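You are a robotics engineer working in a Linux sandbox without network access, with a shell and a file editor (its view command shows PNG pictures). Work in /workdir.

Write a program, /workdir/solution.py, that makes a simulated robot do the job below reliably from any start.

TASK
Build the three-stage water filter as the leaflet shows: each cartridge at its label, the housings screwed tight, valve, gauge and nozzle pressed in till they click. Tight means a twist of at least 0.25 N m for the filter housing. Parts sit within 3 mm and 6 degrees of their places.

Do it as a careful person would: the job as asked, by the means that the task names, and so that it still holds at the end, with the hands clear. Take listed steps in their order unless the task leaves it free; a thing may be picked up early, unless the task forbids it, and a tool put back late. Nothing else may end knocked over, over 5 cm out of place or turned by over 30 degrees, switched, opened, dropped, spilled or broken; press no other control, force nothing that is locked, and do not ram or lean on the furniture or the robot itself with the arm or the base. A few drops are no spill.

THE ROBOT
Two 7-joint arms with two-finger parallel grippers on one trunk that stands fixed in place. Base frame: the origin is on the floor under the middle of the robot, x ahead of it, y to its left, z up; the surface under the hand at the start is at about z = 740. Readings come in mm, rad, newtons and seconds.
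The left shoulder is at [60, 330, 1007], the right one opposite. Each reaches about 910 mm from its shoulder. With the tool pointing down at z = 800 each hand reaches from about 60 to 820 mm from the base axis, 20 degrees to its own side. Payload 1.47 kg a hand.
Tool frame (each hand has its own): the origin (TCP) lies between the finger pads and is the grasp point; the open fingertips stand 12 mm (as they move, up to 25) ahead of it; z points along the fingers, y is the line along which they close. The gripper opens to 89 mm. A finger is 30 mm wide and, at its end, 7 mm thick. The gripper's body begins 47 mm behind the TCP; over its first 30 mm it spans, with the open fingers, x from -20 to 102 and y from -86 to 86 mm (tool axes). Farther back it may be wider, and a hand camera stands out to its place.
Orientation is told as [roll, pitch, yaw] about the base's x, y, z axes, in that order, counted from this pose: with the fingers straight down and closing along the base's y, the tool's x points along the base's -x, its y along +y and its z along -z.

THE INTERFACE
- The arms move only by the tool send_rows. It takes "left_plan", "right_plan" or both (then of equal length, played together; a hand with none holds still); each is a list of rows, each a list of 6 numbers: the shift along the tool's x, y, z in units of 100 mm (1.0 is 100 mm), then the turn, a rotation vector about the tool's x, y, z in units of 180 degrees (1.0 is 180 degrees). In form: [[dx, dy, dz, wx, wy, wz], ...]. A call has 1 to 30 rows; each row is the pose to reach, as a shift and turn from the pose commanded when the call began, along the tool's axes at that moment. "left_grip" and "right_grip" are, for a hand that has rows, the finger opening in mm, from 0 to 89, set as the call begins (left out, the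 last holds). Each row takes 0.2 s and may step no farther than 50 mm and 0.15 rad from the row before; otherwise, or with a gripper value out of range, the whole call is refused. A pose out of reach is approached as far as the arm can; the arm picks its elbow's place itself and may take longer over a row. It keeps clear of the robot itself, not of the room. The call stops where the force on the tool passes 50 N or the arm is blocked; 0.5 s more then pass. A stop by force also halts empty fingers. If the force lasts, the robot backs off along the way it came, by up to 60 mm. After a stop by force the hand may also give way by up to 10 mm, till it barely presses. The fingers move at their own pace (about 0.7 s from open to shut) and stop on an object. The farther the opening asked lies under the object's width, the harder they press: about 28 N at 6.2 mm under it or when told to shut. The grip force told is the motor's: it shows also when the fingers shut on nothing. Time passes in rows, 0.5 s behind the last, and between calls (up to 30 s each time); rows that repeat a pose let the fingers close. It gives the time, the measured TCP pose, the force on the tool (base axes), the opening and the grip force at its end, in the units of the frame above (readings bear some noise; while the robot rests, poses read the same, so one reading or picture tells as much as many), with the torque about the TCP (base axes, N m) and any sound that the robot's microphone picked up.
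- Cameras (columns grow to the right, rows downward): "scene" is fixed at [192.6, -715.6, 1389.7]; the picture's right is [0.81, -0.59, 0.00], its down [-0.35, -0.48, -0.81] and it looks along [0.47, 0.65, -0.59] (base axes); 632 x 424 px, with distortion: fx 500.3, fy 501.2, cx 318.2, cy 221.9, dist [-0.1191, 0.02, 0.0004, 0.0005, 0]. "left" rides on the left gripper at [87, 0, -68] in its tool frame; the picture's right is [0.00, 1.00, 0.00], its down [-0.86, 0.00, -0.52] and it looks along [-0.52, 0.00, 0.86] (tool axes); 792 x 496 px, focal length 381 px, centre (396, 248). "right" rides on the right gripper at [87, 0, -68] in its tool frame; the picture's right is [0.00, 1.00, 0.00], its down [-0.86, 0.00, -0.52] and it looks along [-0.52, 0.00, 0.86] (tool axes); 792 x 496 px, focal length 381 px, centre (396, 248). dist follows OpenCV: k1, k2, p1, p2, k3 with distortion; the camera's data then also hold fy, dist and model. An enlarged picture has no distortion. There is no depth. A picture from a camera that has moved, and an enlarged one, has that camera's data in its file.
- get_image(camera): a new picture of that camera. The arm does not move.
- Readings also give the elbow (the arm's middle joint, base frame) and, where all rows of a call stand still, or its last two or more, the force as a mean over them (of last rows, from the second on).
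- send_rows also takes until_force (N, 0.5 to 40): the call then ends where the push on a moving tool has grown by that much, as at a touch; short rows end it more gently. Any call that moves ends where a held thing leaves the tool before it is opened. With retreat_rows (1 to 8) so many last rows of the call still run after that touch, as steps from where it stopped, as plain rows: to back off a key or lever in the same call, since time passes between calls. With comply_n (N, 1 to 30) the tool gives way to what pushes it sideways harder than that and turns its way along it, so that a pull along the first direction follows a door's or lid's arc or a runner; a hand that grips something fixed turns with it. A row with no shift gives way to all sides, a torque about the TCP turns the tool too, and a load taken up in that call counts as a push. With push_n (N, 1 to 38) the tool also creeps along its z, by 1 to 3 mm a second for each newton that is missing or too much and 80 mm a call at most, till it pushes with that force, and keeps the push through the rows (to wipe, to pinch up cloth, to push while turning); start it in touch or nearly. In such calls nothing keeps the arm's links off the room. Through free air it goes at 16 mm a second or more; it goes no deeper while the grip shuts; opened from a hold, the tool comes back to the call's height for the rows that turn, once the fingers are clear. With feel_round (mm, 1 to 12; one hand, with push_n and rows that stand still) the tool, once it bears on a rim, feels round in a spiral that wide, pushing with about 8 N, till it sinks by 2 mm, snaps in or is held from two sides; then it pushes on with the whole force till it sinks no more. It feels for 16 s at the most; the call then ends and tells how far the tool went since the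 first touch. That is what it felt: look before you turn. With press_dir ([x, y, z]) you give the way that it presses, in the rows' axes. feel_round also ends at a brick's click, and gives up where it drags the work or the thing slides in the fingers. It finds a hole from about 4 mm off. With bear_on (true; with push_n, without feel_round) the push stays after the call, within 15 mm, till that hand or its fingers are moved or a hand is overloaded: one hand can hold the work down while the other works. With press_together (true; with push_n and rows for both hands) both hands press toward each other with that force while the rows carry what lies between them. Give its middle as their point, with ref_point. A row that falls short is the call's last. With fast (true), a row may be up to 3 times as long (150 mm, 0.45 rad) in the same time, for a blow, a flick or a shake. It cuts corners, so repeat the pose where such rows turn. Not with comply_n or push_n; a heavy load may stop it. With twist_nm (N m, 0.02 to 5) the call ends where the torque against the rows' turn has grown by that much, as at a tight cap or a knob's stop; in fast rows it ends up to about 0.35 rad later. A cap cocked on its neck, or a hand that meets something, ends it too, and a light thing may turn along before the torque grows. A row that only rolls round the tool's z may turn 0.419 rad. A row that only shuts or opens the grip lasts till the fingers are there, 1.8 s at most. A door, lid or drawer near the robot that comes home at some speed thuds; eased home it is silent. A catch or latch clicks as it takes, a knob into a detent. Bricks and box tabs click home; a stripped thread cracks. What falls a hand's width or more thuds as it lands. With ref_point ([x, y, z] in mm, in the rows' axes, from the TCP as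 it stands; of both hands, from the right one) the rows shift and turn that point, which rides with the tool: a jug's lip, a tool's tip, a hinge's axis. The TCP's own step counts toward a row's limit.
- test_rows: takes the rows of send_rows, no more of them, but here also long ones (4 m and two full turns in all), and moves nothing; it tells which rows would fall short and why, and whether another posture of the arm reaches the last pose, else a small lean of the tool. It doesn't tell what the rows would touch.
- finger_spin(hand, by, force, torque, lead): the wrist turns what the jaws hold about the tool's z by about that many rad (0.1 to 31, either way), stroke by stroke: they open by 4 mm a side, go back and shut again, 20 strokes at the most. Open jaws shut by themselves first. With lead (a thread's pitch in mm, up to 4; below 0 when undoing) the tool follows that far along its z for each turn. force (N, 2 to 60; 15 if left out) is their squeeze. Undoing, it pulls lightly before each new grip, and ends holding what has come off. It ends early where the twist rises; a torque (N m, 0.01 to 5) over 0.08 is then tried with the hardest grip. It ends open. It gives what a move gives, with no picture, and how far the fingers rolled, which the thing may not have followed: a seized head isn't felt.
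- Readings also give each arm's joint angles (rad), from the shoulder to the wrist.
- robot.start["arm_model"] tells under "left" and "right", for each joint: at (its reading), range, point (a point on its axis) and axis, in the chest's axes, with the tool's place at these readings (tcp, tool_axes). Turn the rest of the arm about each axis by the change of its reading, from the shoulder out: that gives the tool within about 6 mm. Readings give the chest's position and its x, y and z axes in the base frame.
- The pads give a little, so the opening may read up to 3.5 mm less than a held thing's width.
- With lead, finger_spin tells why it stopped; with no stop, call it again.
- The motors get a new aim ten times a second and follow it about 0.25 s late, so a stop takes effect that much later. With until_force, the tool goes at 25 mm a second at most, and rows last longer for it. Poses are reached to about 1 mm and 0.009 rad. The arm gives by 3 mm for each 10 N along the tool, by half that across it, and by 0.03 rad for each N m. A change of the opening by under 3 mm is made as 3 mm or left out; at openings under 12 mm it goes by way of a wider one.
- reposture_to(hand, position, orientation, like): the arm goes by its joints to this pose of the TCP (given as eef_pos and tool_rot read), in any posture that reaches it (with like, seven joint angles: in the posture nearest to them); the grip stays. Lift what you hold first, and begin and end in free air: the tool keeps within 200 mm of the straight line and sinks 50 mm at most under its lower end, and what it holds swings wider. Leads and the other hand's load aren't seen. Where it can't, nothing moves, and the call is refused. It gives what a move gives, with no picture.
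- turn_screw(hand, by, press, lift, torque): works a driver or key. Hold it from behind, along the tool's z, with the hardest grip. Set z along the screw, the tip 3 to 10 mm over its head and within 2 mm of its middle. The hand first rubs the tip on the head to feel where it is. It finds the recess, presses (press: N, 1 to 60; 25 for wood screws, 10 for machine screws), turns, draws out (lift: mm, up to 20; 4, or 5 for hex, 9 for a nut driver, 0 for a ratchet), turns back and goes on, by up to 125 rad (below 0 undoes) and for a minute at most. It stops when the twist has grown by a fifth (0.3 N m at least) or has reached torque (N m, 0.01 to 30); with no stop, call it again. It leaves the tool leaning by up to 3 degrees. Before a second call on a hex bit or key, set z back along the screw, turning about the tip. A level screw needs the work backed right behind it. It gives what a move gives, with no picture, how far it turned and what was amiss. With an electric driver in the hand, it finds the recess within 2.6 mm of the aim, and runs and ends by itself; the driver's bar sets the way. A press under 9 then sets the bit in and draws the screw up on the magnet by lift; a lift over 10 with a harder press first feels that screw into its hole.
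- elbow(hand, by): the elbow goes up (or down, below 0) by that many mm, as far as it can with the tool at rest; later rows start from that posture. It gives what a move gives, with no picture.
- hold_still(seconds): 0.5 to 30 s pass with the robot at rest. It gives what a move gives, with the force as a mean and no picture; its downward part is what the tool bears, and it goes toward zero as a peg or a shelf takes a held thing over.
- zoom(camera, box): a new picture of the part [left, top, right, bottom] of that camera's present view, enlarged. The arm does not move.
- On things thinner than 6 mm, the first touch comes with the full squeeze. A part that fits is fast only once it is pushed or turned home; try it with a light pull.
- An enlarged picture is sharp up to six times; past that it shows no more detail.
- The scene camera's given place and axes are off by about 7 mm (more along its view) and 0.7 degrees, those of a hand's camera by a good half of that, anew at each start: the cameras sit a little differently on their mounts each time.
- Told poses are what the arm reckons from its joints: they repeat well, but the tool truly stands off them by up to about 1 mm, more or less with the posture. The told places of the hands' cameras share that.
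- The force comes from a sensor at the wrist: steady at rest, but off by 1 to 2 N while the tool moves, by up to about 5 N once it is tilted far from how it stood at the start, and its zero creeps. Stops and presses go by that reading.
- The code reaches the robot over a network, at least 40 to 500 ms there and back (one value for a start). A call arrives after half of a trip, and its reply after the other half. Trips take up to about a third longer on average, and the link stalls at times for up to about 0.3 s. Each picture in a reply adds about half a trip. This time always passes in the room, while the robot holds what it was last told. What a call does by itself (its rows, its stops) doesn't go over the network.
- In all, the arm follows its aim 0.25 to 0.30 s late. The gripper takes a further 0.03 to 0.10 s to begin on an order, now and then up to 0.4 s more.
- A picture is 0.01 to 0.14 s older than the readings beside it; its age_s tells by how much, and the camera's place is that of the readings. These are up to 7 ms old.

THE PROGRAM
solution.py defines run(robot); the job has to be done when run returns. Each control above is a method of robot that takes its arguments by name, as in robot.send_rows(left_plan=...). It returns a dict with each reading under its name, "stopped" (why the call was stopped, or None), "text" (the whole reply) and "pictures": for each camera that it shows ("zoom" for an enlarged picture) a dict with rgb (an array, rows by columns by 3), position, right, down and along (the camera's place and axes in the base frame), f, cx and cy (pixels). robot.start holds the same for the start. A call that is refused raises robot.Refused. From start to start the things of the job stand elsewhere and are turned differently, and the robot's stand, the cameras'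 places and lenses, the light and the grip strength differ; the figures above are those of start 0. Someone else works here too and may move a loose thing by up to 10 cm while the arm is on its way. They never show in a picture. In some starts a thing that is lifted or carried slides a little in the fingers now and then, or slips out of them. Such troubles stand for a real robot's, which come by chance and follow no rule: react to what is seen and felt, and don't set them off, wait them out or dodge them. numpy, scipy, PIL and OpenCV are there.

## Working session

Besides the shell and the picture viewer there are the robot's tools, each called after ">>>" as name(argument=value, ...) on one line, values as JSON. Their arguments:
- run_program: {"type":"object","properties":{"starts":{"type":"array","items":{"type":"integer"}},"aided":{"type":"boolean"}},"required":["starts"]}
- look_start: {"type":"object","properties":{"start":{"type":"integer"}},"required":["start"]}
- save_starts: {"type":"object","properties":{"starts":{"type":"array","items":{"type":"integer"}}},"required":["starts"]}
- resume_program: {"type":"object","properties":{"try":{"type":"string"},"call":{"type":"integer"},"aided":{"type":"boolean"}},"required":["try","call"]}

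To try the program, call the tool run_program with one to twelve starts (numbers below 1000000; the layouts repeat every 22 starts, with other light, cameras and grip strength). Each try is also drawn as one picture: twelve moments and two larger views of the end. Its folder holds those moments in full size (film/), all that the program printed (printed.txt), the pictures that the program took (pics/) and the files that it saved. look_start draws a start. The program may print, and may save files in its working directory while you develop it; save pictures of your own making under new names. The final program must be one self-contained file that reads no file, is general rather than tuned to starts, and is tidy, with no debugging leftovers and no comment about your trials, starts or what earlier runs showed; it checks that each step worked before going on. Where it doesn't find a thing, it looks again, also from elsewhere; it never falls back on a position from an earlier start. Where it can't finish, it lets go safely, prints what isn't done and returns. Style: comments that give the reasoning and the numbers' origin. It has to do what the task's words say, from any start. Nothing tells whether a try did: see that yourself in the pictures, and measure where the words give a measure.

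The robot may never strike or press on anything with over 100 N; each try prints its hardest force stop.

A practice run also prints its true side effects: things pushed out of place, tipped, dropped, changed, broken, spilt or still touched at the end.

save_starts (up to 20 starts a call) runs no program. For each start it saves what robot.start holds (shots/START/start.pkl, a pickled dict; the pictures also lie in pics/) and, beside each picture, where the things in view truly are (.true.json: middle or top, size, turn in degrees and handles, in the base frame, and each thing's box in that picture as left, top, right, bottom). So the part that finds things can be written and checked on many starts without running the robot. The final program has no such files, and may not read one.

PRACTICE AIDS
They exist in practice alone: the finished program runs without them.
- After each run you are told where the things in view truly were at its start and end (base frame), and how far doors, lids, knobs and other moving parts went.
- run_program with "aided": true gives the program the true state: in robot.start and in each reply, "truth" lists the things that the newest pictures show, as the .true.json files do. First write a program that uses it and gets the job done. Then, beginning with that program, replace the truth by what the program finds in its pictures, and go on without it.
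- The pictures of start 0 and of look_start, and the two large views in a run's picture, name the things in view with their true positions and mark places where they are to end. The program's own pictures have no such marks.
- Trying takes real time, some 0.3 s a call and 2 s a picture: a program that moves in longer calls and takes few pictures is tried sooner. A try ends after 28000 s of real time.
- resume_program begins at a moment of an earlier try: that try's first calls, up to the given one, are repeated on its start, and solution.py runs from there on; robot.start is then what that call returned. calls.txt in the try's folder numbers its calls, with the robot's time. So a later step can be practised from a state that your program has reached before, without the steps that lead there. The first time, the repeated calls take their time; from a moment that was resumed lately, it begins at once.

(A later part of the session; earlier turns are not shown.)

```bash
cd /workdir && cat src/p4_vision.py
```

```text
# ---------------------------------------------------------------------------
# Seeing. Colours suggest where a thing may be; its model's edges, matched with
# the edges in the pictures, then say whether and exactly where it is there.
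# ---------------------------------------------------------------------------

FAINT = 5.0  # grey levels per pixel: an edge this steep counts half; the grain makes about 1.5
TRIALS = np.random.default_rng(0).normal(size=(2500, 6)) * (np.arange(2500) > 0)[:, None]
USUAL_CAST = np.float32((1.03, 1, 0.91))  # of the table under the room's warm light
CELL = 4.0   # mm, of the plan of the table on which colours are gathered


def ramp(values, zero, one):
    return np.clip((values - zero) / (one - zero), 0, 1)


def twist(x):
    return shift(*x[:3]) @ turn(*x[3:])


class View:
    """One picture of a hand's camera."""

    def __init__(self, picture, arm):
        self.arm, self.tool, self.opening = arm, arm.pose, round(arm.opening)
        axes = np.column_stack([picture[name] for name in ("right", "down", "along")])
        self.told = pose(Rotation.from_matrix(axes).as_matrix(), picture["position"])
        self.focal, self.centre = picture["f"], np.array([picture["cx"], picture["cy"]]) - 0.5
        rgb = cv2.GaussianBlur(picture["rgb"].astype(np.float32), (0, 0), 0.8)
        # Most of what is not strongly coloured is the grey table, which gives light and colour cast away.
        rgb /= USUAL_CAST
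        some = rgb[::4, ::4].reshape(-1, 3)
        plain = some[(some.min(1) > 0.78 * some.max(1)) & (some.max(1) > 70)]
        rgb /= np.median(plain, axis=0) if len(plain) > 300 else 130
        self.size = rgb.shape[1::-1]
        self.colours = self.sort_colours(rgb)
        grey = rgb.mean(2, keepdims=True)
        vivid = 75 * (grey + 1.5 * (rgb - grey))  # edges between colours are trusted more than those of shadows
        self.slopes = [cv2.Sobel(vivid, -1, *order, scale=1 / 8) for order in ((1, 0), (0, 1))]
        self.align()

    @staticmethod
    def sort_colours(rgb):
        """How well each pixel passes for each colour. The table is (1, 1, 1); the bounds are
        those between which the parts stay from deep shade to glare."""
        light = rgb.mean(2)
        warm, cold = ((rgb[..., i] - rgb[..., 1]) / (3 * light + 0.1) for i in (0, 2))
        hue, depth = np.degrees(np.arctan2(cold, warm)), np.hypot(warm, cold)
        plain = ramp(depth, 0.09, 0.05)
        contrast = cv2.morphologyEx(light, cv2.MORPH_GRADIENT, np.ones((5, 5)))
        streaks = cv2.dilate(cv2.morphologyEx(light, cv2.MORPH_TOPHAT, np.ones((11, 11))), np.ones((3, 3)))

        def hues(low, high, least):
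            return ramp(hue, low - 7, low) * ramp(hue, high + 7, high) * ramp(depth, least / 2, least)

        colours = {"blue": hues(95, 145, 0.11), "red": hues(-15, 12, 0.13), "orange": hues(-50, -24, 0.2),
                   "wood": hues(-64, -32, 0.07) * ramp(depth, 0.26, 0.19), "brass": hues(-78, -55, 0.18),
                   "white": plain * ramp(light, 1.1, 1.35), "dark": plain * ramp(light, 0.85, 0.6),
                   "busy": plain * ramp(contrast, 0.15, 0.45), "gleam": plain * ramp(streaks, 0.1, 0.35),
                   "pink": ramp(warm, 0, 0.15), "table": ramp(depth, 0.07, 0.04) * ramp(light, 0.3, 0.5)}
        return {name: (255 * share).astype(np.uint8) for name, share in colours.items()}

    def align(self):
        """Takes on the camera's mounting as it is known now."""
        self.frame = self.told @ self.arm.mounting
        self.back, self.eye = inverse(self.frame), self.frame[:3, 3]
        self.free = 1 - self.outline(fingers(self.opening), self.tool, 4)

    def project(self, points):
        local = apply(self.back, points)
        return self.centre + self.focal * local[..., :2] / np.maximum(local[..., 2:], 1), local[..., 2]

    def outline(self, solids, where, margin):
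        """The pixels that solids cover, and `margin` pixels round them."""
        mask = np.zeros(self.size[::-1], np.uint8)
        for solid in solids:
            pixels, depth = self.project(apply(where, solid.edges(apply(inverse(where), self.eye), 6)[0]))
            if (depth > 10).sum() > 2:
                cv2.fillConvexPoly(mask, cv2.convexHull(pixels[depth > 10].round().astype(np.int32)), 1)
        return cv2.dilate(mask, np.ones((2 * margin + 1,) * 2))

    def sample(self, image, pixels):
        pixels = np.float32(pixels).reshape(len(pixels), -1, 2)
        return cv2.remap(image, pixels, None, cv2.INTER_LINEAR)

    def sees(self, points, things=()):
        pixels, depth = self.project(points)
        seen = (depth > 20) & (pixels > 4).all(1) & (pixels < np.array(self.size) - 5).all(1)
        seen[seen] = self.free[tuple(pixels[seen, ::-1].round().astype(int).T)] > 0
        for thing in things:
            seen[seen] = ~thing.hides(points[seen], self.eye)
        return seen

    def on_plan(self, image, height, corner, cells):
        """An image of this view as it falls on a level plane, in cells from `corner` on."""
        lens = np.array([[self.focal, 0, self.centre[0]], [0, self.focal, self.centre[1]], [0, 0, 1]])
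        plane = np.array([[CELL, 0, corner[0]], [0, CELL, corner[1]], [0, 0, height], [0, 0, 1]])
        return cv2.warpPerspective(image, lens @ self.back[:3] @ plane, tuple(cells),
                                   flags=cv2.WARP_INVERSE_MAP | cv2.INTER_LINEAR)


class Edges:
    """A thing's visible edges in one view, and what the picture shows across each of their points."""

    def __init__(self, thing, view, others):
        self.view = view
        pixel = np.linalg.norm(thing.middle - view.eye) / view.focal
        step = max(1.5, thing.kind.radius / 40, 3 * pixel)
        points, tangents = visible_edges(thing.kind.solids, apply(inverse(thing.pose), view.eye), step)
        points = apply(thing.pose, points)
        seen = view.sees(points, others)
        self.points, tangents = points[seen], tangents[seen] @ thing.pose[:3, :3].T
        self.pixels, depth = view.project(self.points)
        motion = (view.focal * view.back[:2, :3] - (self.pixels - view.centre)[..., None] * view.back[2, :3])
        motion /= depth[:, None, None]
        self.normals = unit((motion @ tangents[..., None])[..., 0])[:, ::-1] * (1, -1)
        self.pixels_per_mm = (self.normals[:, None] @ motion)[:, 0]

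    def slopes(self, frame):
        """By how many pixels each point moves across its edge with a twist in the given frame."""
        linear = self.pixels_per_mm @ frame[:3, :3]
        return np.hstack([linear, np.cross(apply(inverse(frame), self.points), linear)])

    def crests(self, reach):
        """For each point and each pixel up to `reach` across its edge: how clear an edge runs
        there alongside it (0 to 1), and its exact distance."""
        offsets = np.arange(-reach - 1, reach + 2)
        if not len(self.points):
            return np.zeros((2, 0, 2 * reach + 1))
        spots = self.pixels[:, None] + offsets[:, None] * self.normals[:, None]
        gx, gy = (self.view.sample(image, spots) for image in self.view.slopes)
        nx, ny = self.normals.T[..., None, None]
        across = np.linalg.norm(gx * nx + gy * ny, axis=2)
        steep = np.maximum(across - 2 * np.linalg.norm(gx * ny - gy * nx, axis=2), 0)[:, 1:-1]
        before, here, after = across[:, :-2], across[:, 1:-1], across[:, 2:]
        clear = ((here >= before) & (here > after)) * steep ** 2 / (steep ** 2 + FAINT ** 2)
        return clear, offsets[1:-1] + np.clip((after - before) / np.maximum(4 * here - 2 * (before + after), 1e-6), -0.5, 0.5)

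    def nearest(self, reach):
        """The distance to the best edge within `reach` of each point, and its weight."""
        clear, distance = self.crests(reach)
        best = (clear * np.exp(-0.5 * (distance / (0.6 * reach)) ** 2)).argmax(1)[:, None]
        return np.take_along_axis(distance, best, 1)[:, 0], np.take_along_axis(clear, best, 1)[:, 0]


def best_views(thing, views, others, count=3):
    """The views that show a thing largest."""
    some = thing.skin[::len(thing.kind.skin) // 30]
    worth = [view.sees(some, others).mean() / np.linalg.norm(thing.middle - view.eye) for view in views]
    return [views[i] for i in np.argsort(worth)[::-1][:count] if worth[i] > 0.3 * max(worth)]


def robust_step(slopes, distances, weights, so_far, scale):
    """A least-squares step, in units of the prior's spread, that ignores stray edges. As the
    errors of neighbouring points go together, each counts as if it were 2 pixels unsure."""
    step = np.zeros(len(so_far))
    for _ in range(5):
        weighted = slopes.T * weights / (1 + ((distances - slopes @ step) / scale) ** 2) / 2 ** 2
        step = np.linalg.solve(weighted @ slopes + np.eye(len(step)), weighted @ distances - so_far)
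    return step


def colour_shares(thing, views, others, frame=np.eye(4), twists=np.zeros((1, 6))):
    """How much of its telling colours a thing would show after each of some small twists."""
    shares = []
    for colour, points in thing.kind.marks(thing.pose).items():
        seen = [view.sees(points, others if colour in thing.kind.spots else [thing, *others]) for view in views]
        if np.sum(seen) > 5:
            local = apply(inverse(frame), points)
            moved = apply(frame, local + twists[:, None, :3] + np.cross(twists[:, None, 3:], local))
            shares.append(np.hstack([view.sample(view.colours[colour], view.project(moved[:, some])[0])
                                     for view, some in zip(views, seen) if some.any()]).mean(1) / 255)
    return np.mean(shares, 0) if shares else np.full(len(twists), 0.1)


def weigh(kind, edges, colours):
    """One figure from the two kinds of evidence. Chrome mirrors the table, so its outline says less
    than its gleam."""
    trust = 0.4 if "gleam" in kind.spots else 1
    return np.maximum(edges, 0) ** trust * colours ** (1.5 - trust)


def fit(thing, views, others, doubt, frame=None, rough=False):
    """Moves a thing's pose onto its edges and colours in the views. `doubt` is the spread of the
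    pose so far, as a twist in `frame` (if left out: the base's axes, at the thing's middle)."""
    frame = shift(*thing.middle) if frame is None else frame
    start, doubt, total = inverse(frame) @ thing.pose, np.array(doubt, float), np.zeros(6)
    others = [other for other in others if other is not thing]
    # First all points vote on many trial poses: that is not misled by highlights and stripes.
    for share, reach in ((1, 0),) if rough else ((1, 0), (0.35, 0), (0, 3), (0, 2)):
        edges = [Edges(thing, view, others) for view in views]
        if sum(len(e.points) for e in edges) < 10:
            return
        centre = frame @ shift(*total[:3] * doubt[:3])
        slopes = np.vstack([e.slopes(centre) for e in edges]) * doubt
        if share:
            blur = share * np.percentile(np.linalg.norm(slopes, axis=1), 80)
            reach = int(min(2.5 * blur, 50)) + 2
            clear = np.vstack([e.crests(reach)[0] for e in edges])
            width = max(1.5, 0.3 * blur)
            votes = grey_dilation(clear, structure=-(np.arange(-int(width), int(width) + 1)[None] / (width + 1)) ** 2)
            trials = share * TRIALS[:700 if rough else None] * (doubt > 0)
            few = slice(None, None, len(slopes) // 250 + 1)
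            places = np.clip(np.rint(slopes[few] @ trials.T).astype(int) + reach, 0, 2 * reach)
            tally = weigh(thing.kind, np.take_along_axis(votes[few], places, 1).mean(0),
                          colour_shares(thing, views, others, centre, trials * doubt) + 0.05)
            total = total + trials[(tally * (1 - 0.008 * ((total + trials) ** 2).sum(1))).argmax()]
        else:
            distances, weights = (np.concatenate(part) for part in zip(*(e.nearest(reach) for e in edges)))
            total = total + robust_step(slopes, distances, weights, total, reach / 3)
        thing.pose = frame @ twist(total * doubt) @ start


def support(thing, views, others):
    """For each point on a thing's edges that is in sight, how well the views bear it out (0 to 1)."""
    others = [other for other in others if other is not thing]
    found = [Edges(thing, view, others).nearest(3) for view in views]
    return np.array([share for distances, weights in found for share in weights * ramp(np.abs(distances), 2.5, 1)])


def edge_share(thing, views, others):
    shares = support(thing, views, others)
    return shares.mean() if len(shares) > 15 else 0.0


def merit(thing, views, others):
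    """How well the views bear a thing out, from 0 to 1."""
    others = [other for other in others if other is not thing]
    return weigh(thing.kind, edge_share(thing, views, others), colour_shares(thing, views, others)[0])


def dial_turn(gauge, views):
    """By how much a gauge is turned from its pose so far. Its red needle rests on the dial's zero.
    The needle is thinner than a pixel's blur, so it only tinges the white."""
    angles = np.radians(np.arange(360))
    needle = np.array([(r, 0, 44) for r in range(4, 13)]) @ axis_turns(UP, angles + NEEDLE).transpose(0, 2, 1)
    tinge = sum(view.sample(view.colours["pink"], view.project(apply(gauge.pose, needle))[0]).mean(1) for view in views)
    peak = np.maximum(tinge - (tinge.max() + np.median(tinge)) / 2, 0)
    return np.angle(peak @ np.exp(1j * angles))


def calibrate(arms, manifold, views):
    """Finds how the hands' cameras really sit, from views of the manifold from several sides.
    The priors are the 4 mm and 0.4 degrees by which their mountings are said to be off."""
    doubt = np.array([(4, 4, 4, 0.007, 0.007, 0.007)] * len(arms) + [(10, 10, 0, 0, 0, 0.03)])
    total, frame = np.zeros(doubt.size), manifold.pose
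    for reach in (16, 12, 8, 6, 4, 3, 2, 2):
        edges = [Edges(manifold, view, ()) for view in views]
        slopes = np.vstack([np.hstack([-e.slopes(e.view.frame) * (e.view.arm is arm) for arm in arms]
                                      + [e.slopes(manifold.pose)]) for e in edges])
        distances, weights = (np.concatenate(part) for part in zip(*(e.nearest(reach) for e in edges)))
        total += robust_step(slopes * doubt.ravel(), distances, weights, total, reach / 3)
        twists = total.reshape(-1, 6) * doubt
        manifold.pose = frame @ twist(twists[-1])
        for arm, error in zip(arms, twists):
            arm.mounting = twist(error)
        for view in views:
            view.align()


class Plan:
    """The colours that several views show over a part of the table, seen from above."""

    def __init__(self, views, known, low, high):
        self.views, self.known = views, known
        self.corner = np.array(low, float)
        self.cells = np.ceil((np.array(high) - low) / CELL).astype(int)
        self.pictures, self.levels = {}, {}

    def unexplained(self, view, colour):
        """The pixels of a colour, leaving out those that known things account for."""
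        if (view, colour) not in self.pictures:
            counts = view.free.copy()
            for thing in self.known:
                solids = [s for s in thing.kind.solids if s.colour == colour or colour in ("busy", "gleam") and s.colour != "wood"
                          or thing.kind in (LEAFLET, RING) and colour != "wood"]
                if solids:
                    counts &= 1 - view.outline(solids, thing.pose, 3)
            self.pictures[view, colour] = np.dstack([view.colours[colour] * counts / np.float32(255), counts])
        return self.pictures[view, colour]

    def share(self, colour, height):
        """For each cell, the share of the views that show a colour at that height above it."""
        level = 8 * round(height / 8)
        if (colour, level) not in self.levels:
            both = sum(view.on_plan(self.unexplained(view, colour), level, self.corner, self.cells) for view in self.views)
            self.levels[colour, level] = both[..., 0] / (both[..., 1] + 0.3)
        return self.levels[colour, level]

    def table(self):
        """The outline of the table's top, the largest grey patch, less a rim of 40 mm."""
        grey = cv2.morphologyEx(np.uint8(self.share("table", TABLE) > 0.55), cv2.MORPH_OPEN, np.ones((7, 7)))
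        patch = max(cv2.findContours(grey, cv2.RETR_EXTERNAL, cv2.CHAIN_APPROX_SIMPLE)[0], key=cv2.contourArea)
        top = cv2.erode(cv2.fillConvexPoly(0 * grey, cv2.convexHull(patch), 1), np.ones((21, 21)), borderValue=0)
        return np.float32(cv2.convexHull(cv2.findNonZero(top))[:, 0] * CELL + self.corner)

    def suspects(self, kind, rest, period, table):
        """Poses in one kind of rest at which a thing's colours show, the likeliest first."""
        allowed = np.zeros(self.cells[::-1], np.uint8)
        cv2.fillConvexPoly(allowed, np.int32((table - self.corner) / CELL), 1)
        found, marks = [], kind.marks(shift(z=TABLE) @ rest)
        for yaw in np.arange(0, period - 0.01, rad(5 if kind.radius > 100 else 15)) if period else (0,):
            tally = allowed
            for colour, points in marks.items():
                points = apply(turn(z=yaw), points)
                tally = tally * sum(np.roll(self.share(colour, z), (-round(y / CELL), -round(x / CELL)), (0, 1))
                                    for x, y, z in points) / len(points)
            rows, columns = np.nonzero((tally == cv2.dilate(tally, np.ones((7, 7)))) & (tally > 0.2 * tally.max()))
            found += [(tally[r, c], (c, r), yaw) for r, c in zip(rows, columns)]
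        for _, cell, yaw in sorted(found, reverse=True)[:150]:
            yield shift(*self.corner + CELL * np.array(cell), TABLE) @ turn(z=yaw) @ rest

    def possible(self, thing, propped):
        """Whether a thing would have something to rest on, and not be inside another."""
        skin = thing.skin
        gaps = np.array([other.distance(skin) for other in self.known] + [skin[:, 2] - TABLE])
        resting = gaps[:-1].min() < 7 if propped else gaps.min() < 4
        return resting and (gaps < -2).mean(1).max() < 0.35 and (gaps[:-1] < 1).mean(1).max(initial=0) < 0.45

    def search(self, kind, table, fallen=False):
        """The best match for a kind of thing that is not one of the known things, and its merit.
        A thing that may have fallen is also looked for on top of the others, and leaning on them."""
        holder, seats = SEATS.get(kind, (None, ()))
        seated = self.best(kind, [([thing.pose @ seat for thing in self.known if thing.kind is holder for seat in seats], 0)])
        if seated[0] > 0.2:
            return seated
        level = self.best(kind, [(self.suspects(kind, rest, period, table), period) for rest, period in kind.rests])
        level = level if level[0] > seated[0] else seated
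        if not fallen or level[0] > 0.5 or not kind.propped:
            return level
        propped = self.best(kind, [(self.suspects(kind, rest, 2 * math.pi, table), 1) for rest in kind.propped], True)
        return propped if propped[0] > level[0] + 0.05 else level

    def best(self, kind, groups, propped=False):
        tried = []
        for poses, period in groups:
            turning = (0.03 if kind.radius > 100 else 0.12) * bool(period)
            doubt = np.array((5, 5, 4 * propped, 0.12 * propped, 0.12 * propped, turning))
            things = (thing for thing in (Thing(kind, where) for where in poses) if self.possible(thing, propped))
            for thing in itertools.islice(things, 16 if period and not propped else 8):
                views = best_views(thing, self.views, self.known, 2 + propped)
                fit(thing, views, self.known, doubt, rough=True)
                tried.append((merit(thing, views, self.known), thing, doubt))
        best = 0, None
        for _, thing, doubt in sorted(tried, key=lambda entry: -entry[0])[:5]:
            views = best_views(thing, self.views, self.known, 4)
            fit(thing, views, self.known, doubt * (0.8 if propped else 0.45))
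            if self.possible(thing, propped):
                best = max(best, (merit(thing, views, self.known), thing), key=lambda pair: pair[0])
        return best
```

```bash
cd /workdir && cat src/p2_models.py src/p5_arm.py
```

```text
# ---------------------------------------------------------------------------
# The things of the job, with sizes measured in calibrated pictures. A part's z
# axis points up once it is fitted, and its origin is then its lowest point.
# ---------------------------------------------------------------------------

TABLE = 740.0


class Kind:
    """The shape of a thing, and the ways in which it can rest on a level top.

    `telling` are the colours by which it is looked for. A rest is a pose on the plane
    z = 0 and the turn about the vertical after which it looks the same (0: any turn).
    `holds` are the heights on its axis at which it may be gripped, the best first.
    `spots` name the points at which a colour shows that is not that of a whole solid.
    """

    def __init__(self, name, solids, telling, rests, holds=(), **spots):
        self.name, self.solids, self.telling, self.rests, self.holds = name, solids, telling, rests, holds
        self.spots = spots
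        self.reversible = any(period == math.pi for _, period in rests)  # both ends are alike
        self.one_sided = any(period and rest[2, 2] > 0.9 for rest, period in rests)  # its turn about its axis shows
        self.fine = np.vstack([s.skin(2 if holds else 4) for s in solids])  # to judge grips by
        self.top = self.fine[:, 2].max()
        self.middle = (self.fine.min(0) + self.fine.max(0)) / 2
        self.radius = np.linalg.norm(self.fine - self.middle, axis=1).max() + 2
        skins = [s.skin(np.clip(self.radius / 12, 2.5, 10)) for s in solids]
        self.skin = np.vstack(skins)
        self.colours = np.concatenate([[s.colour or ""] * len(p) for s, p in zip(solids, skins)])

    def propped(self):
        """Rough poses in which a fallen part may lean on other things, or lie on top of them."""
        if self.radius > 60:
            return []
        flat = self.top < 10
        tilts = (20, 45, 70) if flat else (30, 55, 72) if self.reversible else (55, 72, 108, 125)
        leaning = [turn(y=rad(tilt)) @ turn(z=roll) for tilt in tilts for roll in ((1.6, -1.6) if self.one_sided else (0,))]
        level = [rest for rest, _ in self.rests[:2]]
        poses = [(where, 0) for where in leaning] + [(where, height) for where in level for height in (22, 30, 44)]
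        poses += [(where, 30) for where in leaning if flat or abs(where[2, 2]) < 0.4]
        return [shift(*-apply(where, self.middle)[:2], height - apply(where, self.fine)[:, 2].min()) @ where for where, height in poses]

    def marks(self, where):
        """For each telling colour, some of the points at which it shows."""
        return {colour: apply(where, points) for colour, points in self.own_marks(*np.round(4 * where[2, :3])).items()}

    @functools.lru_cache(None)
    def own_marks(self, *up):
        """Faces that look upward count if there are any, as the others lie in shade. "Busy" stands
        for sharp contrasts, which show all over a small thing."""
        above, below = (np.min([s.distance(self.skin + lift * unit(np.array(up))) for s in self.solids if not s.clear], 0)
                        for lift in (1.5, -1.5))
        for counted in ((above > 0.7) & (below < -0.7), True):
            marks = {colour: self.skin if colour == "busy" else self.skin[counted & (self.colours == colour)]
                     for colour in self.telling}
            marks = {colour: np.random.default_rng(0).permutation(points)[:40]
                     for colour, points in {**marks, **self.spots}.items() if len(points) > 5}
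            if marks:
                break
        return marks


class Thing:
    """One thing of some kind, where it is believed to be."""

    def __init__(self, kind, where):
        self.kind, self.pose = kind, where
        self.fitted = False
        self.doubted = False  # it seemed gone once

    @property
    def middle(self):
        return apply(self.pose, self.kind.middle)

    @property
    def skin(self):
        return apply(self.pose, self.kind.skin)

    def hides(self, points, eye):
        rays = unit(points - eye)
        if not (np.linalg.norm(np.cross(rays, self.middle - eye), axis=1) < self.kind.radius).any():
            return np.zeros(len(points), bool)
        back = inverse(self.pose)
        return hidden_by(self.kind.solids, apply(back, points), apply(back, eye))

    def distance(self, points):
        local = apply(inverse(self.pose), points)
        return np.min([s.distance(local) for s in self.kind.solids], axis=0)


def standing(period=0.0, height=0.0):
    return shift(z=height), period


def lying(radius, centre, roll=0.0, period=2 * math.pi):
    """On its side; at roll 0 the thing's x axis points down."""
    return shift(z=radius) @ turn(y=math.pi / 2) @ turn(z=roll) @ shift(z=-centre), period


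def peg(x, y, low, high, radius, **options):
    return Rod((x, y, low), (x, y, high), radius, **options)


# The manifold's x axis runs from IN to OUT, and its labels lie toward -y.
DECK, BOSS_TOP, PORT_TOP = 30.0, 44.0, 46.0
BOSSES = (-88.0, 0.0, 88.0)
VALVE_PORT, GAUGE_PORT, NOZZLE_PORT = (-168.0, -28.0), (-168.0, 32.0), (168.0, 0.0)
LABELS = [Block((x - 33, -54, DECK), (x + 33, -36, DECK)) for x in BOSSES]
MANIFOLD = Kind(
    "manifold",
    [Block((-198, -59, 0), (198, 59, DECK), "blue"), *LABELS,
     *(peg(x, 0, DECK, BOSS_TOP, 21.7, bore=6.8, colour="blue") for x in BOSSES),
     *(peg(x, y, DECK, PORT_TOP, 11, bore=bore, colour="white")
       for (x, y), bore in ((VALVE_PORT, 5.2), (GAUGE_PORT, 4.2), (NOZZLE_PORT, 6.2))),
     *(Block((end * 198, -14, 0), (end * 222, 14, 3)) for end in (-1, 1))],
    ("blue", "white"), [standing(2 * math.pi)])

# The leaflet leans back by 30 degrees over its foot plate. It is told by its six blue drawings.
BOARD = shift(y=-93, z=4) @ turn(x=rad(60))
DRAWINGS = [(-131, 42), (0, 59), (134, 64), (-127, 199), (0, 170), (140, 170)]
LEAFLET = Kind(
    "leaflet", [Block((-210, 0, -3), (210, 300, 0), frame=BOARD), Block((-210, -93, 0), (210, 96, 4))],
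    (), [standing(2 * math.pi)],
    blue=apply(BOARD, [(x + dx, y, 0) for x, y in DRAWINGS for dx in (-35, 0, 35)]))

# The holder and the two blocks lie along their z axes, so that they are gripped like rods.
POSTS, POST_TOP, PEG_TOP, PEG_RADIUS = (-90.0, 0.0, 90.0), 18.0, 21.0, 21.0
HOLDER = Kind(
    "seal holder",
    [Block((-125, -30, 0), (125, 30, 6), "wood"),
     *(peg(x, 0, 6, POST_TOP, 25.5, colour="wood") for x in POSTS),
     *(peg(x, 0, POST_TOP, PEG_TOP, PEG_RADIUS, colour="wood") for x in POSTS)],
    ("wood",), [standing(math.pi)])
TUBE_BLOCK = Kind(
    "tube block", [Block((-15, -24, -74), (15, 24, 74), "wood")],
    ("wood",), [lying(15, 0, period=math.pi)], holds=(0, -25, 25, -55, 55))
FITTING_BLOCK = Kind(
    "fitting block", [Block((-11, -24, -89), (11, 24, 89), "wood")],
    ("wood",), [lying(11, 0, period=math.pi)], holds=(0, -30, 30, -55, 55, -75, 75))

RING_BORE, RING_RADIUS, RING_HEIGHT = 23.1, 28.0, 4.0
RING = Kind("seal ring", [Rod(0, RING_HEIGHT, RING_RADIUS, bore=RING_BORE, colour="red")],
            ("red",), [standing(height=POST_TOP), standing(), standing(height=DECK)])
TUBE = Kind("core tube", [Rod(0, 88, 6.4, bore=5, colour="dark")],
            ("busy", "dark"), [lying(6.4, 44, period=math.pi), standing()], holds=(78, 64, 44))
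CARTRIDGES = {
    colour: Kind(name, [Rod(low, high, radius, bore=7.3, colour=colour, rims=radius == 19)
                        for low, high, radius in ((0, 5, 19), (5, 67, 18.3), (67, 72, 19))],
                 (colour, "busy") if colour == "dark" else (colour,), [standing(), lying(19, 36, period=math.pi)], holds=(58, 46, 34))
    for colour, name in (("white", "sediment cartridge"), ("dark", "carbon cartridge"),
                         ("orange", "resin cartridge"))}
HOUSING = Kind(
    "filter housing",
    [Rod(0, 14, 27, bore=22.7, colour="blue"), Rod(14, 87, 25.9, clear=True, rims=False),
     Rod(87, 94, 25.9, 21, clear=True, rims=False)],
    ("blue",), [lying(27, 47), standing(), (shift(z=94) @ turn(x=math.pi), 0.0)], holds=(62, 48, 74, 34))

# The fittings' stems go 14 mm into a port or into the block, whose holes end 8 mm over the table.
STEM, IN_BLOCK = 14.0, 8.0


def barrel(low, high, radius, colour=None):
    """A turned piece of a fitting, with a chamfer of a fifth of its radius at each end."""
    cut = radius / 5
    return [Rod(low, low + cut, radius - cut, radius, colour=colour), Rod(high - cut, high, radius, radius - cut, colour=colour),
            Rod(low + cut, high - cut, radius, colour=colour, rims=False)]


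VALVE = Kind(
    "inlet valve",
    [*barrel(0, 17, 5, "white"), *barrel(STEM, 54, 9.5, "white"), *barrel(52, 64, 6),
     Rod((9, 0, 34), (12.6, 0, 34), 5), Block((12.6, -3.3, 21.3), (16.7, 3.3, 46.7), "red")],
    ("white", "red"),
    [*(lying(9.5, 34, rad(roll)) for roll in (72, -72, 130, -130, 180)), standing(2 * math.pi, IN_BLOCK)],
    holds=(38, 46, 30, 20))
NEEDLE = rad(-135)  # where the dial's zero lies
GAUGE = Kind(
    "pressure gauge",
    [*barrel(0, 16, 4), Rod(STEM + 0.5, 26.4, 7, colour="brass"), Rod(26.4, 43, 18.8, colour="dark"), Rod(43.9, 44.2, 17.4, colour="white")],
    ("dark", "white", "brass", "busy"),
    [lying(19, 35), standing(), standing(height=IN_BLOCK), (shift(z=44) @ turn(x=math.pi), 0.0)],
    holds=(42, 36))
SPOUT = [(0, 0, 48), (0, 0, 68), (3.3, 0, 74), (10, 0, 77), (19, 0, 77), (24.5, 0, 74.5), (26, 0, 70), (26, 0, 64.5)]
NOZZLE = Kind(
    "outlet nozzle",
    [*barrel(0, 17, 6), *barrel(STEM, 48, 9.5),
     *(Rod(a, b, 3.8, rims=False) for a, b in zip(SPOUT, SPOUT[1:]))],
    (),
    [lying(9.5, 34, rad(78)), lying(9.5, 34, rad(-78)), standing(2 * math.pi, IN_BLOCK)],
    holds=(33, 40, 26, 18), gleam=[(0, 0, z) for z in range(3, 68, 5)] + SPOUT[1:] * 2)

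# The places that hold parts ready: for a kind, what holds it, and its poses in that thing's frame.
SEATS = {TUBE: (TUBE_BLOCK, [shift(9, 0, z) @ turn(y=-math.pi / 2) for z in (-50, 0, 50)])}


# ---------------------------------------------------------------------------
# The hand, in the tool frame. Each finger rides on a 55 mm parallel link, so its
# tip moves ahead as it closes.
# ---------------------------------------------------------------------------

WIDEST = 89.0
PAD = 15.0  # half the width of a finger
CAMERA = shift(86.5, 0, -67.7) @ turn(y=-rad(31.2))  # z is its line of sight


def link_angle(opening):
    return math.asin((35.5 - (WIDEST - opening) / 2) / 55)


def fingertip(opening):
    """How far the fingertips stand ahead of the TCP."""
    return 55 * math.cos(link_angle(opening)) - 30


@functools.lru_cache(None)
def fingers(opening):
    tip, swing = fingertip(opening), link_angle(WIDEST) - link_angle(opening)
    elbow = np.array([35, -91]) + np.array([46, 17]) * math.cos(swing) + np.array([-17, 46]) * math.sin(swing)
    solids = []
    for side in (-1, 1):
        pad, joint = side * opening / 2, (0, side * elbow[0], elbow[1])
        knuckle, link = (pad + side * 11, tip - 46), (0, pad + side * 26, tip - 61)
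        solids += [Block((-PAD - 1, pad, tip - 44), (PAD + 1, pad + side * 7, tip)),
                   Block((-12, pad + side * 7, tip - 40), (12, pad + side * 13, tip - 11)),
                   Rod((-14, *knuckle), (14, *knuckle), 8), Rod((0, *knuckle), link, 9),
                   Rod(link, joint, 7), Rod(joint, (0, side * 35, -91), 7)]
    return solids


PALM = [Block((-25, -52, -95), (25, 52, -48)), Block((-36, -50, -150), (36, 50, -95)),
        Block((-58, -15, -125), (-33, 15, -86)), Rod(-270, -150, 42),
        Rod((35, 0, -128), (85, 0, -95), 8), Block((-14, -14, -26), (14, 14, 0), frame=CAMERA)]


# ---------------------------------------------------------------------------
# Moving.
# ---------------------------------------------------------------------------

GIVE = (0.3, 0.8)  # mm by which the arm yields to each newton, from stiff postures to soft ones
STRIDE = np.array([1, 1, 1, 1, 0.7, 0.7, 0.4])  # stages of a swing for each radian that a joint goes


class Trouble(Exception):
    """A step went otherwise than planned; maybe a thing was lost. The job looks again and tries anew."""

    def __init__(self, reason, lost=None):
        super().__init__(reason)
        self.lost = lost


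class Refusal(Trouble):
    """A move was not begun, as there is no way for it."""


class Shortfall(Trouble):
    """The goal of a move lay out of the arm's reach."""


class Overload(Trouble):
    """The robot has stopped at its limit of 50 N."""


def raised(where, height):
    return shift(z=height) @ where


def apart(a, b):
    return np.linalg.norm(a[:3, 3] - b[:3, 3])


def twisted(a, b):
    return np.linalg.norm(rotation_vector(inverse(a) @ b))


def partway(a, b, share):
    way = inverse(a) @ b
    return a @ shift(*share * way[:3, 3]) @ turn(*share * rotation_vector(way))


def told_angles(tool):
    """The roll, pitch and yaw of a tool pose. With the fingers level they are not unique, but any will do."""
    with warnings.catch_warnings():
        warnings.simplefilter("ignore")
        return Rotation.from_matrix(tool[:3, :3] @ TOOL_DOWN).as_euler("xyz").tolist()


class Arm:
    """One arm, with its latest readings and what it holds."""

    def __init__(self, robot, name):
        self.robot, self.name = robot, name
        start = robot.start
        chest = pose(Rotation.from_matrix(np.transpose(start["chest axes"])).as_matrix(), start["chest position"])
        self.chain = Chain(start["arm_model"][name], chest)
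        self.side = 1 if name == "left" else -1
        self.mounting = np.eye(4)          # how the camera truly sits, against how it is told to
        self.load, self.held = None, None  # the thing in the fingers, and its pose in the tool frame
        self.clicks = 0
        self.read(start)
        self.aim = self.pose               # the commanded pose, from which rows are counted

    def read(self, reply):
        def reading(name):
            return np.array(reply[f"{self.name}_{name}"], float)

        self.pose = pose(Rotation.from_euler("xyz", reading("tool_rot")).as_matrix() @ TOOL_DOWN, reading("eef_pos"))
        self.joints, self.force = reading("joint angles"), reading("wrist_force")
        self.opening = float(reading("grip_width"))
        if self.load:
            self.load.pose = self.pose @ self.held

    def call(self, control, aim, **arguments):
        """Calls a control that should leave the tool commanded to `aim`. Says why it stopped, if it did."""
        try:
            reply = getattr(self.robot, control)(**arguments)
        except self.robot.Refused as refusal:
            raise Refusal(f"a move was refused ({refusal})") from None
        self.read(reply)
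        self.clicks += bool(re.search("heard.*(snap|click)", reply["text"]))
        stopped = reply["stopped"] or ""
        short = aim is not None and "out of reach" in reply["text"] and apart(self.pose, aim) > 2
        if aim is not None and "on the row's line" in stopped and apart(self.aim, aim) > 0.1:
            way = (aim - self.aim)[:3, 3]
            aim = partway(self.aim, aim, (self.pose - self.aim)[:3, 3] @ way / (way @ way))
        elif aim is None or stopped or short:
            aim = self.pose
        self.aim = aim
        if self.load and ("left the tool" in stopped or self.opening < 2):
            thing, self.load = self.load, None
            raise Trouble(f"the {thing.kind.name} left the fingers", thing)
        if "passed its limit" in stopped:
            raise Overload(f"the {self.name} hand has met something")
        if "blocked" in stopped:
            raise Trouble(f"the {self.name} arm is blocked")
        if short:
            raise Shortfall(f"the {self.name} arm falls short of its goal")
        return stopped

    def follow(self, poses, grip=None, **options):
        """Goes through some poses, one row each."""
        steps = [inverse(self.aim) @ p for p in poses]
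        options[self.name + "_plan"] = [[*(s[:3, 3] / 100).tolist(), *(rotation_vector(s) / math.pi).tolist()] for s in steps]
        if grip is not None:
            options[self.name + "_grip"] = float(grip)
        return self.call("send_rows", None if "push_n" in options else poses[-1], **options)

    def line(self, target, step=25.0, **options):
        """Goes straight to a pose, by `step` mm a row (a row takes 0.2 s)."""
        start, stopped = self.aim, ""
        count = math.ceil(max(apart(start, target) / step, twisted(start, target) / 0.12) - 0.02)
        for first in range(0, count, 30):
            stopped = stopped or self.follow([partway(start, target, (i + 1) / count)
                                              for i in range(first, min(first + 30, count))], **options)
        return stopped

    def ascend(self, height, step=25.0):
        """Goes straight up, or as far up as the arm reaches."""
        with contextlib.suppress(Shortfall):
            self.line(raised(self.aim, height), step)

    def settle(self, target):
        """Goes to a pose in free air. Friction in the joints leaves up to 0.8 mm; more is taken up."""
        self.line(target, 10)
        if apart(self.pose, target) > 0.9:
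            self.aim = partway(self.aim, self.pose, 0.7)
            self.line(target)

    def touch(self, target, force, step=1.2):
        """Goes straight toward a pose till it is held up, and says whether it was. A stop comes
        0.25 s late, in which rows of 1.2 mm add 5 N. As the force reads off while the arm moves,
        a stop counts only if it comes twice at the same place."""
        for again in range(6):
            before = self.pose
            if not self.line(target, step, until_force=force):
                return again > 0 and apart(self.pose, before) < 0.8
            if again and apart(self.pose, before) < 0.8:
                break
        return True

    def press(self, most, depth):
        """Presses straight down, 4 N more at a time, till there is a click, the force is `most` or
        the tool has sunk by `depth`; then eases off. Under load the arm gives sideways too, which
        would cock a part in its hole. So each step aims off by the give that the readings show."""
        straight, idle, clicks, push = self.pose, self.force[2], self.clicks, 0
        for _ in range(25):
            if self.clicks > clicks or push > most - 1 or straight[2, 3] - self.pose[2, 3] > depth:
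                break
            more = min(4, most - push)
            ahead = 1 + more / max(push, 6)
            give, tip = (self.pose - self.aim)[:3, 3], rotation_vector(self.pose @ inverse(self.aim))
            aim = pose((turn(*-ahead * tip[:2]) @ straight)[:3, :3], straight[:3, 3] - ahead * give)
            aim[2, 3] = self.aim[2, 3] - more * np.clip(give[2] / max(push, 1), *GIVE)
            try:
                self.follow([aim])
            except Overload:  # when a catch lets go, the loaded arm springs ahead
                break
            push = self.force[2] - idle
        self.line(raised(straight, self.pose[2, 3] - straight[2, 3]))

    def grip(self, opening):
        self.follow([self.aim], np.clip(opening, 0, WIDEST))

    def swing(self, joints):
        """Goes by the joints to a posture, in stages so short that the arm keeps to the planned way."""
        for stage in np.linspace(self.joints, joints, 2 + int(np.abs((joints - self.joints) * STRIDE).max()))[1:]:
            tool = self.chain.forward(stage)[0][0]
            try:
                self.call("reposture_to", tool, hand=self.name, position=tool[:3, 3].tolist(), like=stage.tolist(),
                          orientation=told_angles(tool))
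            except Refusal:  # it wants more room than was planned; rows can trace the same way
                for step in self.chain.forward(np.linspace(self.joints, stage, 6)[1:])[0]:
                    self.line(step)

    def picture(self):
        return View(self.robot.get_image(camera=self.name)["pictures"][self.name], self)
```

```bash
cd /workdir && cat dev/t1.py; cat dev/shim.py; cat dev/lg.sh; ls runs | tail -20; nproc
```

```text
exec(open('/workdir/dev/lib.py').read())
ORDER=[LEAFLET,HOLDER,FITTING_BLOCK,TUBE_BLOCK,RING,RING,RING,*CARTRIDGES.values(),HOUSING,HOUSING,HOUSING,VALVE,GAUGE,NOZZLE,TUBE,TUBE,TUBE]
def world(n,verbose=True):
    t0=time.time(); L,st,T=load(n); arms,V=views_of(L); S=[v for v in V if v.tag=='survey']
    LOW,HIGH=(150,-1050),(1150,1050)
    P=Plan(S,[],LOW,HIGH); table=P.table(); m,M=P.search(MANIFOLD,table); s=f'{n}: M {m:.2f}'
    calibrate(list(arms.values()),M,V); s+=f' -> {M.pose[:2,3].round(1)} {math.degrees(yaw_of(M.pose)):.1f} {edge_share(M,V,[]):.2f}'
    known=[M]
    for k in ORDER:
        m,t=Plan(S,known,LOW,HIGH).search(k,table)
        if t is None: s+=f' {k.name[:6]}:NONE'; continue
        known.append(t); c=[np.linalg.norm(np.array(x['centre'])-t.middle) for x in T if x['name']==k.name]
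        e=min(c) if c else -1
        s+=f' {k.name[0]}{k.name.split()[-1][0]}{100*m:.0f}'+(f'({e:.0f}!)' if e>3 else '')
    if os.environ.get('FALSE'): s+='\n     false:'+''.join(f' {k.name[0]}{k.name.split()[-1][0]}{100*Plan(S,known,LOW,HIGH).search(k,table)[0]:.0f}' for k in dict.fromkeys(ORDER))
    print(s,f'{time.time()-t0:.0f}s',flush=True)
    pickle.dump(([(t.kind.name,t.pose) for t in known],table,{h:a.mounting for h,a in arms.items()}),open(f'/workdir/data/w{n}.pkl','wb'))
    return V,known
if __name__=='__main__':
    for n in map(int,sys.argv[1:]): V,known=world(n)
    sheet([draw(v,known) for v in (V[2],V[6],V[8],V[-1])],'/workdir/v/a.png',cols=2,scale=1)


# ======================= development shim =======================
import pickle, time, sys, traceback
np.set_printoptions(precision=1, suppress=True, linewidth=200)
KINDS = {k.name: k for k in [MANIFOLD, *STOCK]}
class Dev:
    calls = 0; pics = []; job = None; truth = {}; pending = None; t = 0; depth = 0
def log(*a): print('  ' * Dev.depth + ' '.join(str(x) for x in a))
def snap():
    return [(t.kind.name, t.pose.copy(), t.fitted) for t in Dev.job.things]
def flush():
    if Dev.pending is not None:
        Dev.pending['after'] = snap(); Dev.pending = None
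def err(thing):
    T = Dev.truth.get(thing.kind.name) or []
    if not T: return ''
    c = min(T, key=lambda x: np.linalg.norm(np.array(x['centre']) - thing.middle))
    return f"err {thing.middle - np.array(c['centre'])} tilt {math.degrees(tilt_of(thing.pose)):.0f}/{c['tilt']} yaw {math.degrees(yaw_of(thing.pose)):.0f}/{c['yaw']}"
class Proxy:
    def __init__(s, r):
        s._r = r; s.Refused = r.Refused; s.start = dict(r.start)
    def __getattr__(s, name):
        def f(**kw):
            flush()
            try: rep = getattr(s._r, name)(**kw)
            except s._r.Refused as e:
                Dev.calls += 1; log('#', Dev.calls, name, 'REFUSED', str(e)[:200]); raise
            Dev.calls += 1; Dev.t = rep.get('time', Dev.t)
            h = kw.get('hand') or kw.get('camera') or ('left' if 'left_plan' in kw else 'right')
            if name == 'get_image':
                Dev.truth = {}
                for t in rep.get('truth') or []: Dev.truth.setdefault(t['name'], []).append(t)
                a = [a for a in Dev.job.arms if a.name == h][0]; p = dict(rep['pictures'][h]); p['rgb'] = cv2.imencode('.png', p['rgb'])[1]
                Dev.pending = dict(call=Dev.calls, pic=p, arm=h, pose=a.pose.copy(), opening=a.opening, mounting=a.mounting.copy(), before=snap(), truth=rep.get('truth'), where=sys._getframe(2).f_code.co_name, load=a.load and Dev.job.things.index(a.load))
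                Dev.pics.append(Dev.pending); log('#', Dev.calls, 'picture', len(Dev.pics) - 1, h, Dev.pending['where'])
            else:
                opt = {k: (round(v, 2) if isinstance(v, float) else v) for k, v in kw.items() if k not in ('left_plan', 'right_plan', 'hand', 'position', 'orientation', 'like', 'press_dir')}
                extra = [l for l in rep['text'].split('\n') if l and not l.startswith(('stops so', 'left_', 'right_', 'chest', 'time', 'left joints', 'right joints', 'stopped'))]
                log('#', Dev.calls, f'{Dev.t:.0f}s', h[0].upper(), name[:4], len(kw.get(h + '_plan', '')) or '', opt or '', np.array(rep[h + '_eef_pos']), 'F', np.array(rep[h + '_wrist_force']), 'Tz', rep[h + '_ft_torque'][2], 'w', rep[h + '_grip_width'], (rep['stopped'] or '')[:230], extra or '')
            return rep
        return f
def traced(cls, name, say):
    old = cls.__dict__[name]; static = isinstance(old, staticmethod); old = old.__func__ if static else old
    def new(*a, **k):
        log('>', name, *[x.kind.name for x in a if isinstance(x, (Thing, Place))]); Dev.depth += 1
        try: r = old(*a, **k)
        finally: Dev.depth -= 1
        if say: log('<', name, say(r, *a))
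        return r
    setattr(cls, name, staticmethod(new) if static else new)
def lean_of(T): return round(math.degrees(math.acos(min(1, -T[2, 2]))))
def mv(m): return m and f'{m.pick.arm.name} lean {lean_of(m.pick.tool)}/{lean_of(m.put.tool)} cost {m.cost:.1f} w {m.grip.width:.0f} s {math.degrees(m.grip.swing):.0f} o {m.pick.opening:.0f} back {m.pick.back}/{m.put.back}'
traced(Hands, 'come_to', lambda r, s, t, p: f'{mv(r)} {err(t)}')
traced(Hands, 'cock', lambda r, s, t, *a: f'off {t.middle - s.peg_under(t) if s.peg_under(t) is not None else None} {err(t)}')
traced(Hands, 'measure_load', lambda r, s, a, v, *x: f'{a.load.pose[:3,3]} share {edge_share(a.load,[v],s.things) or 0:.2f} {err(a.load)}')
traced(Job, 'mouth', lambda r, s, p, v: f'{r[0] - p.frame[:3,3]}')
traced(Job, 'see_in_place', lambda r, s, t, p, v, h: f'merit {merit(t,[v],s.things):.2f} {err(t)}')
traced(Bench, 'take_stock', lambda r, s, *a: f'missing {[k.name for k in s.missing()]}')
traced(Hands, 'set_fingers_on', lambda r, *a: f'{r[1] - TABLE:.1f}')
traced(Job, 'inspect', lambda r, s, p: f'foot {p.thing.pose[2,3]:.1f} {err(p.thing)}')
traced(Arm, 'press', None)
for c, n in ((Job, 'insert'), (Job, 'lower'), (Job, 'tighten'), (Job, 'seat'), (Job, 'recover'), (Hands, 'set_down'), (Hands, 'take'), (Job, 'prepare'), (Job, 'make_room'), (Hands, 'slide'), (Job, 'feel_in_place')): traced(c, n, None)
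_gone = Bench.gone
def gone(s, thing, views, *a):
    before = thing.middle; r = _gone(s, thing, views, *a); d = np.linalg.norm(thing.middle - before)
    if r or d > 1.5: log('gone?', thing.kind.name, r, f'moved {d:.1f}', err(thing))
    return r
Bench.gone = gone
def save_state(j, tag):
    st = dict(things=snap(), table=j.table, mount=[a.mounting for a in j.arms], model=j.arms[0].robot.start['arm_model'], call=Dev.calls,
              places=[(p.kind.name, p.frame, p.entry, p.rest, p.home, j.things.index(p.thing) if p.thing in j.things else None, p.done) for p in j.places])
    pickle.dump(st, open(f'state{Dev.calls}.pkl', 'wb')); print(f'== {tag} call {Dev.calls} t {Dev.t:.0f} cpu {time.process_time():.0f}')
_persist = Job.persist
def persist(s, step, *a):
    if a and isinstance(a[0], Place) and a[0].done: return
    if s.places: save_state(s, ''.join(f' {s.places.index(p)} {p.kind.name}' for p in a if isinstance(p, Place)))
    if a and isinstance(a[0], Place) and s.places.index(a[0]) >= UNTIL: raise KeyboardInterrupt
    return _persist(s, step, *a)
Job.persist = persist
_init = Job.__init__
def init(s, robot):
    _init(s, robot); Dev.job = s
    if RESUME:
        st = pickle.load(open(RESUME, 'rb')); Dev.calls = st['call']
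        for k, p, f in st['things']: t = Thing(KINDS[k], p); t.fitted = f; s.things.append(t)
        s.manifold, s.table, s.room.cruise = s.things[0], st['table'], CRUISE
        for a, m in zip(s.arms, st['mount']): a.mounting = m
        for k, fr, e, r, h, i, d in st['places']:
            p = Place(KINDS[k], fr, e, r, h); p.thing, p.done = None if i is None else s.things[i], d; s.places.append(p)
        s.survey = lambda: None; s.lay_out = lambda v: None
        if s.places[3].done: s.prepare = lambda: None
Job.__init__ = init
_run = run
def run(robot):
    r = Proxy(robot)
    if RESUME: r.start['arm_model'] = pickle.load(open(RESUME, 'rb'))['model']
    out = sys.stdout; f = open('log.txt', 'w')
    class Tee:
        def write(s, x):
            f.write(x); f.flush()
            if x.startswith(('Trying', 'Giving', 'Not ', 'Traceback', 'END')): out.write(f'[{Dev.calls}] ' + x + '\n')
        def flush(s): pass
    sys.stdout = Tee()
    try: _run(r)
    except KeyboardInterrupt: pass
    except Exception: print(traceback.format_exc())
    finally:
        print(f'END calls {Dev.calls} t {Dev.t:.0f} cpu {time.process_time():.0f} pics {len(Dev.pics)}'); sys.stdout = out; flush(); pickle.dump(Dev.pics, open('pics.pkl', 'wb'))
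#!/bin/bash
# lg.sh run from to : compact log between call numbers
awk -v a=$2 -v b=$3 '{ if (match($0,/# [0-9]+ /)) n=substr($0,RSTART+2,RLENGTH-3)+0; if (n>=a && n<=b) print }' /workdir/runs/$1*/log.txt | sed -E "s/stopped in row [0-9]+ \((left|right) hand\): the force on the tool changed.*/TOUCH/; s/; the commanded pose.*//; s/'until_force'/u/; s/'(left|right)_grip'/g/; s/ +/ /g; s/ Tz -?0\.0[0-4]? / /" | grep -v -E "${4:-repo|pictures_from}" | cut -c1-260
042_start1
042_start2
043_start1
043_start66
044_start1
044_start66
045_start1
045_start5
045_start8
046_start2
046_start8
047_start5
047_start8
048_start126
049_start123
050_start116
050_start130
051_start120
051_start129
051_start131
2
```

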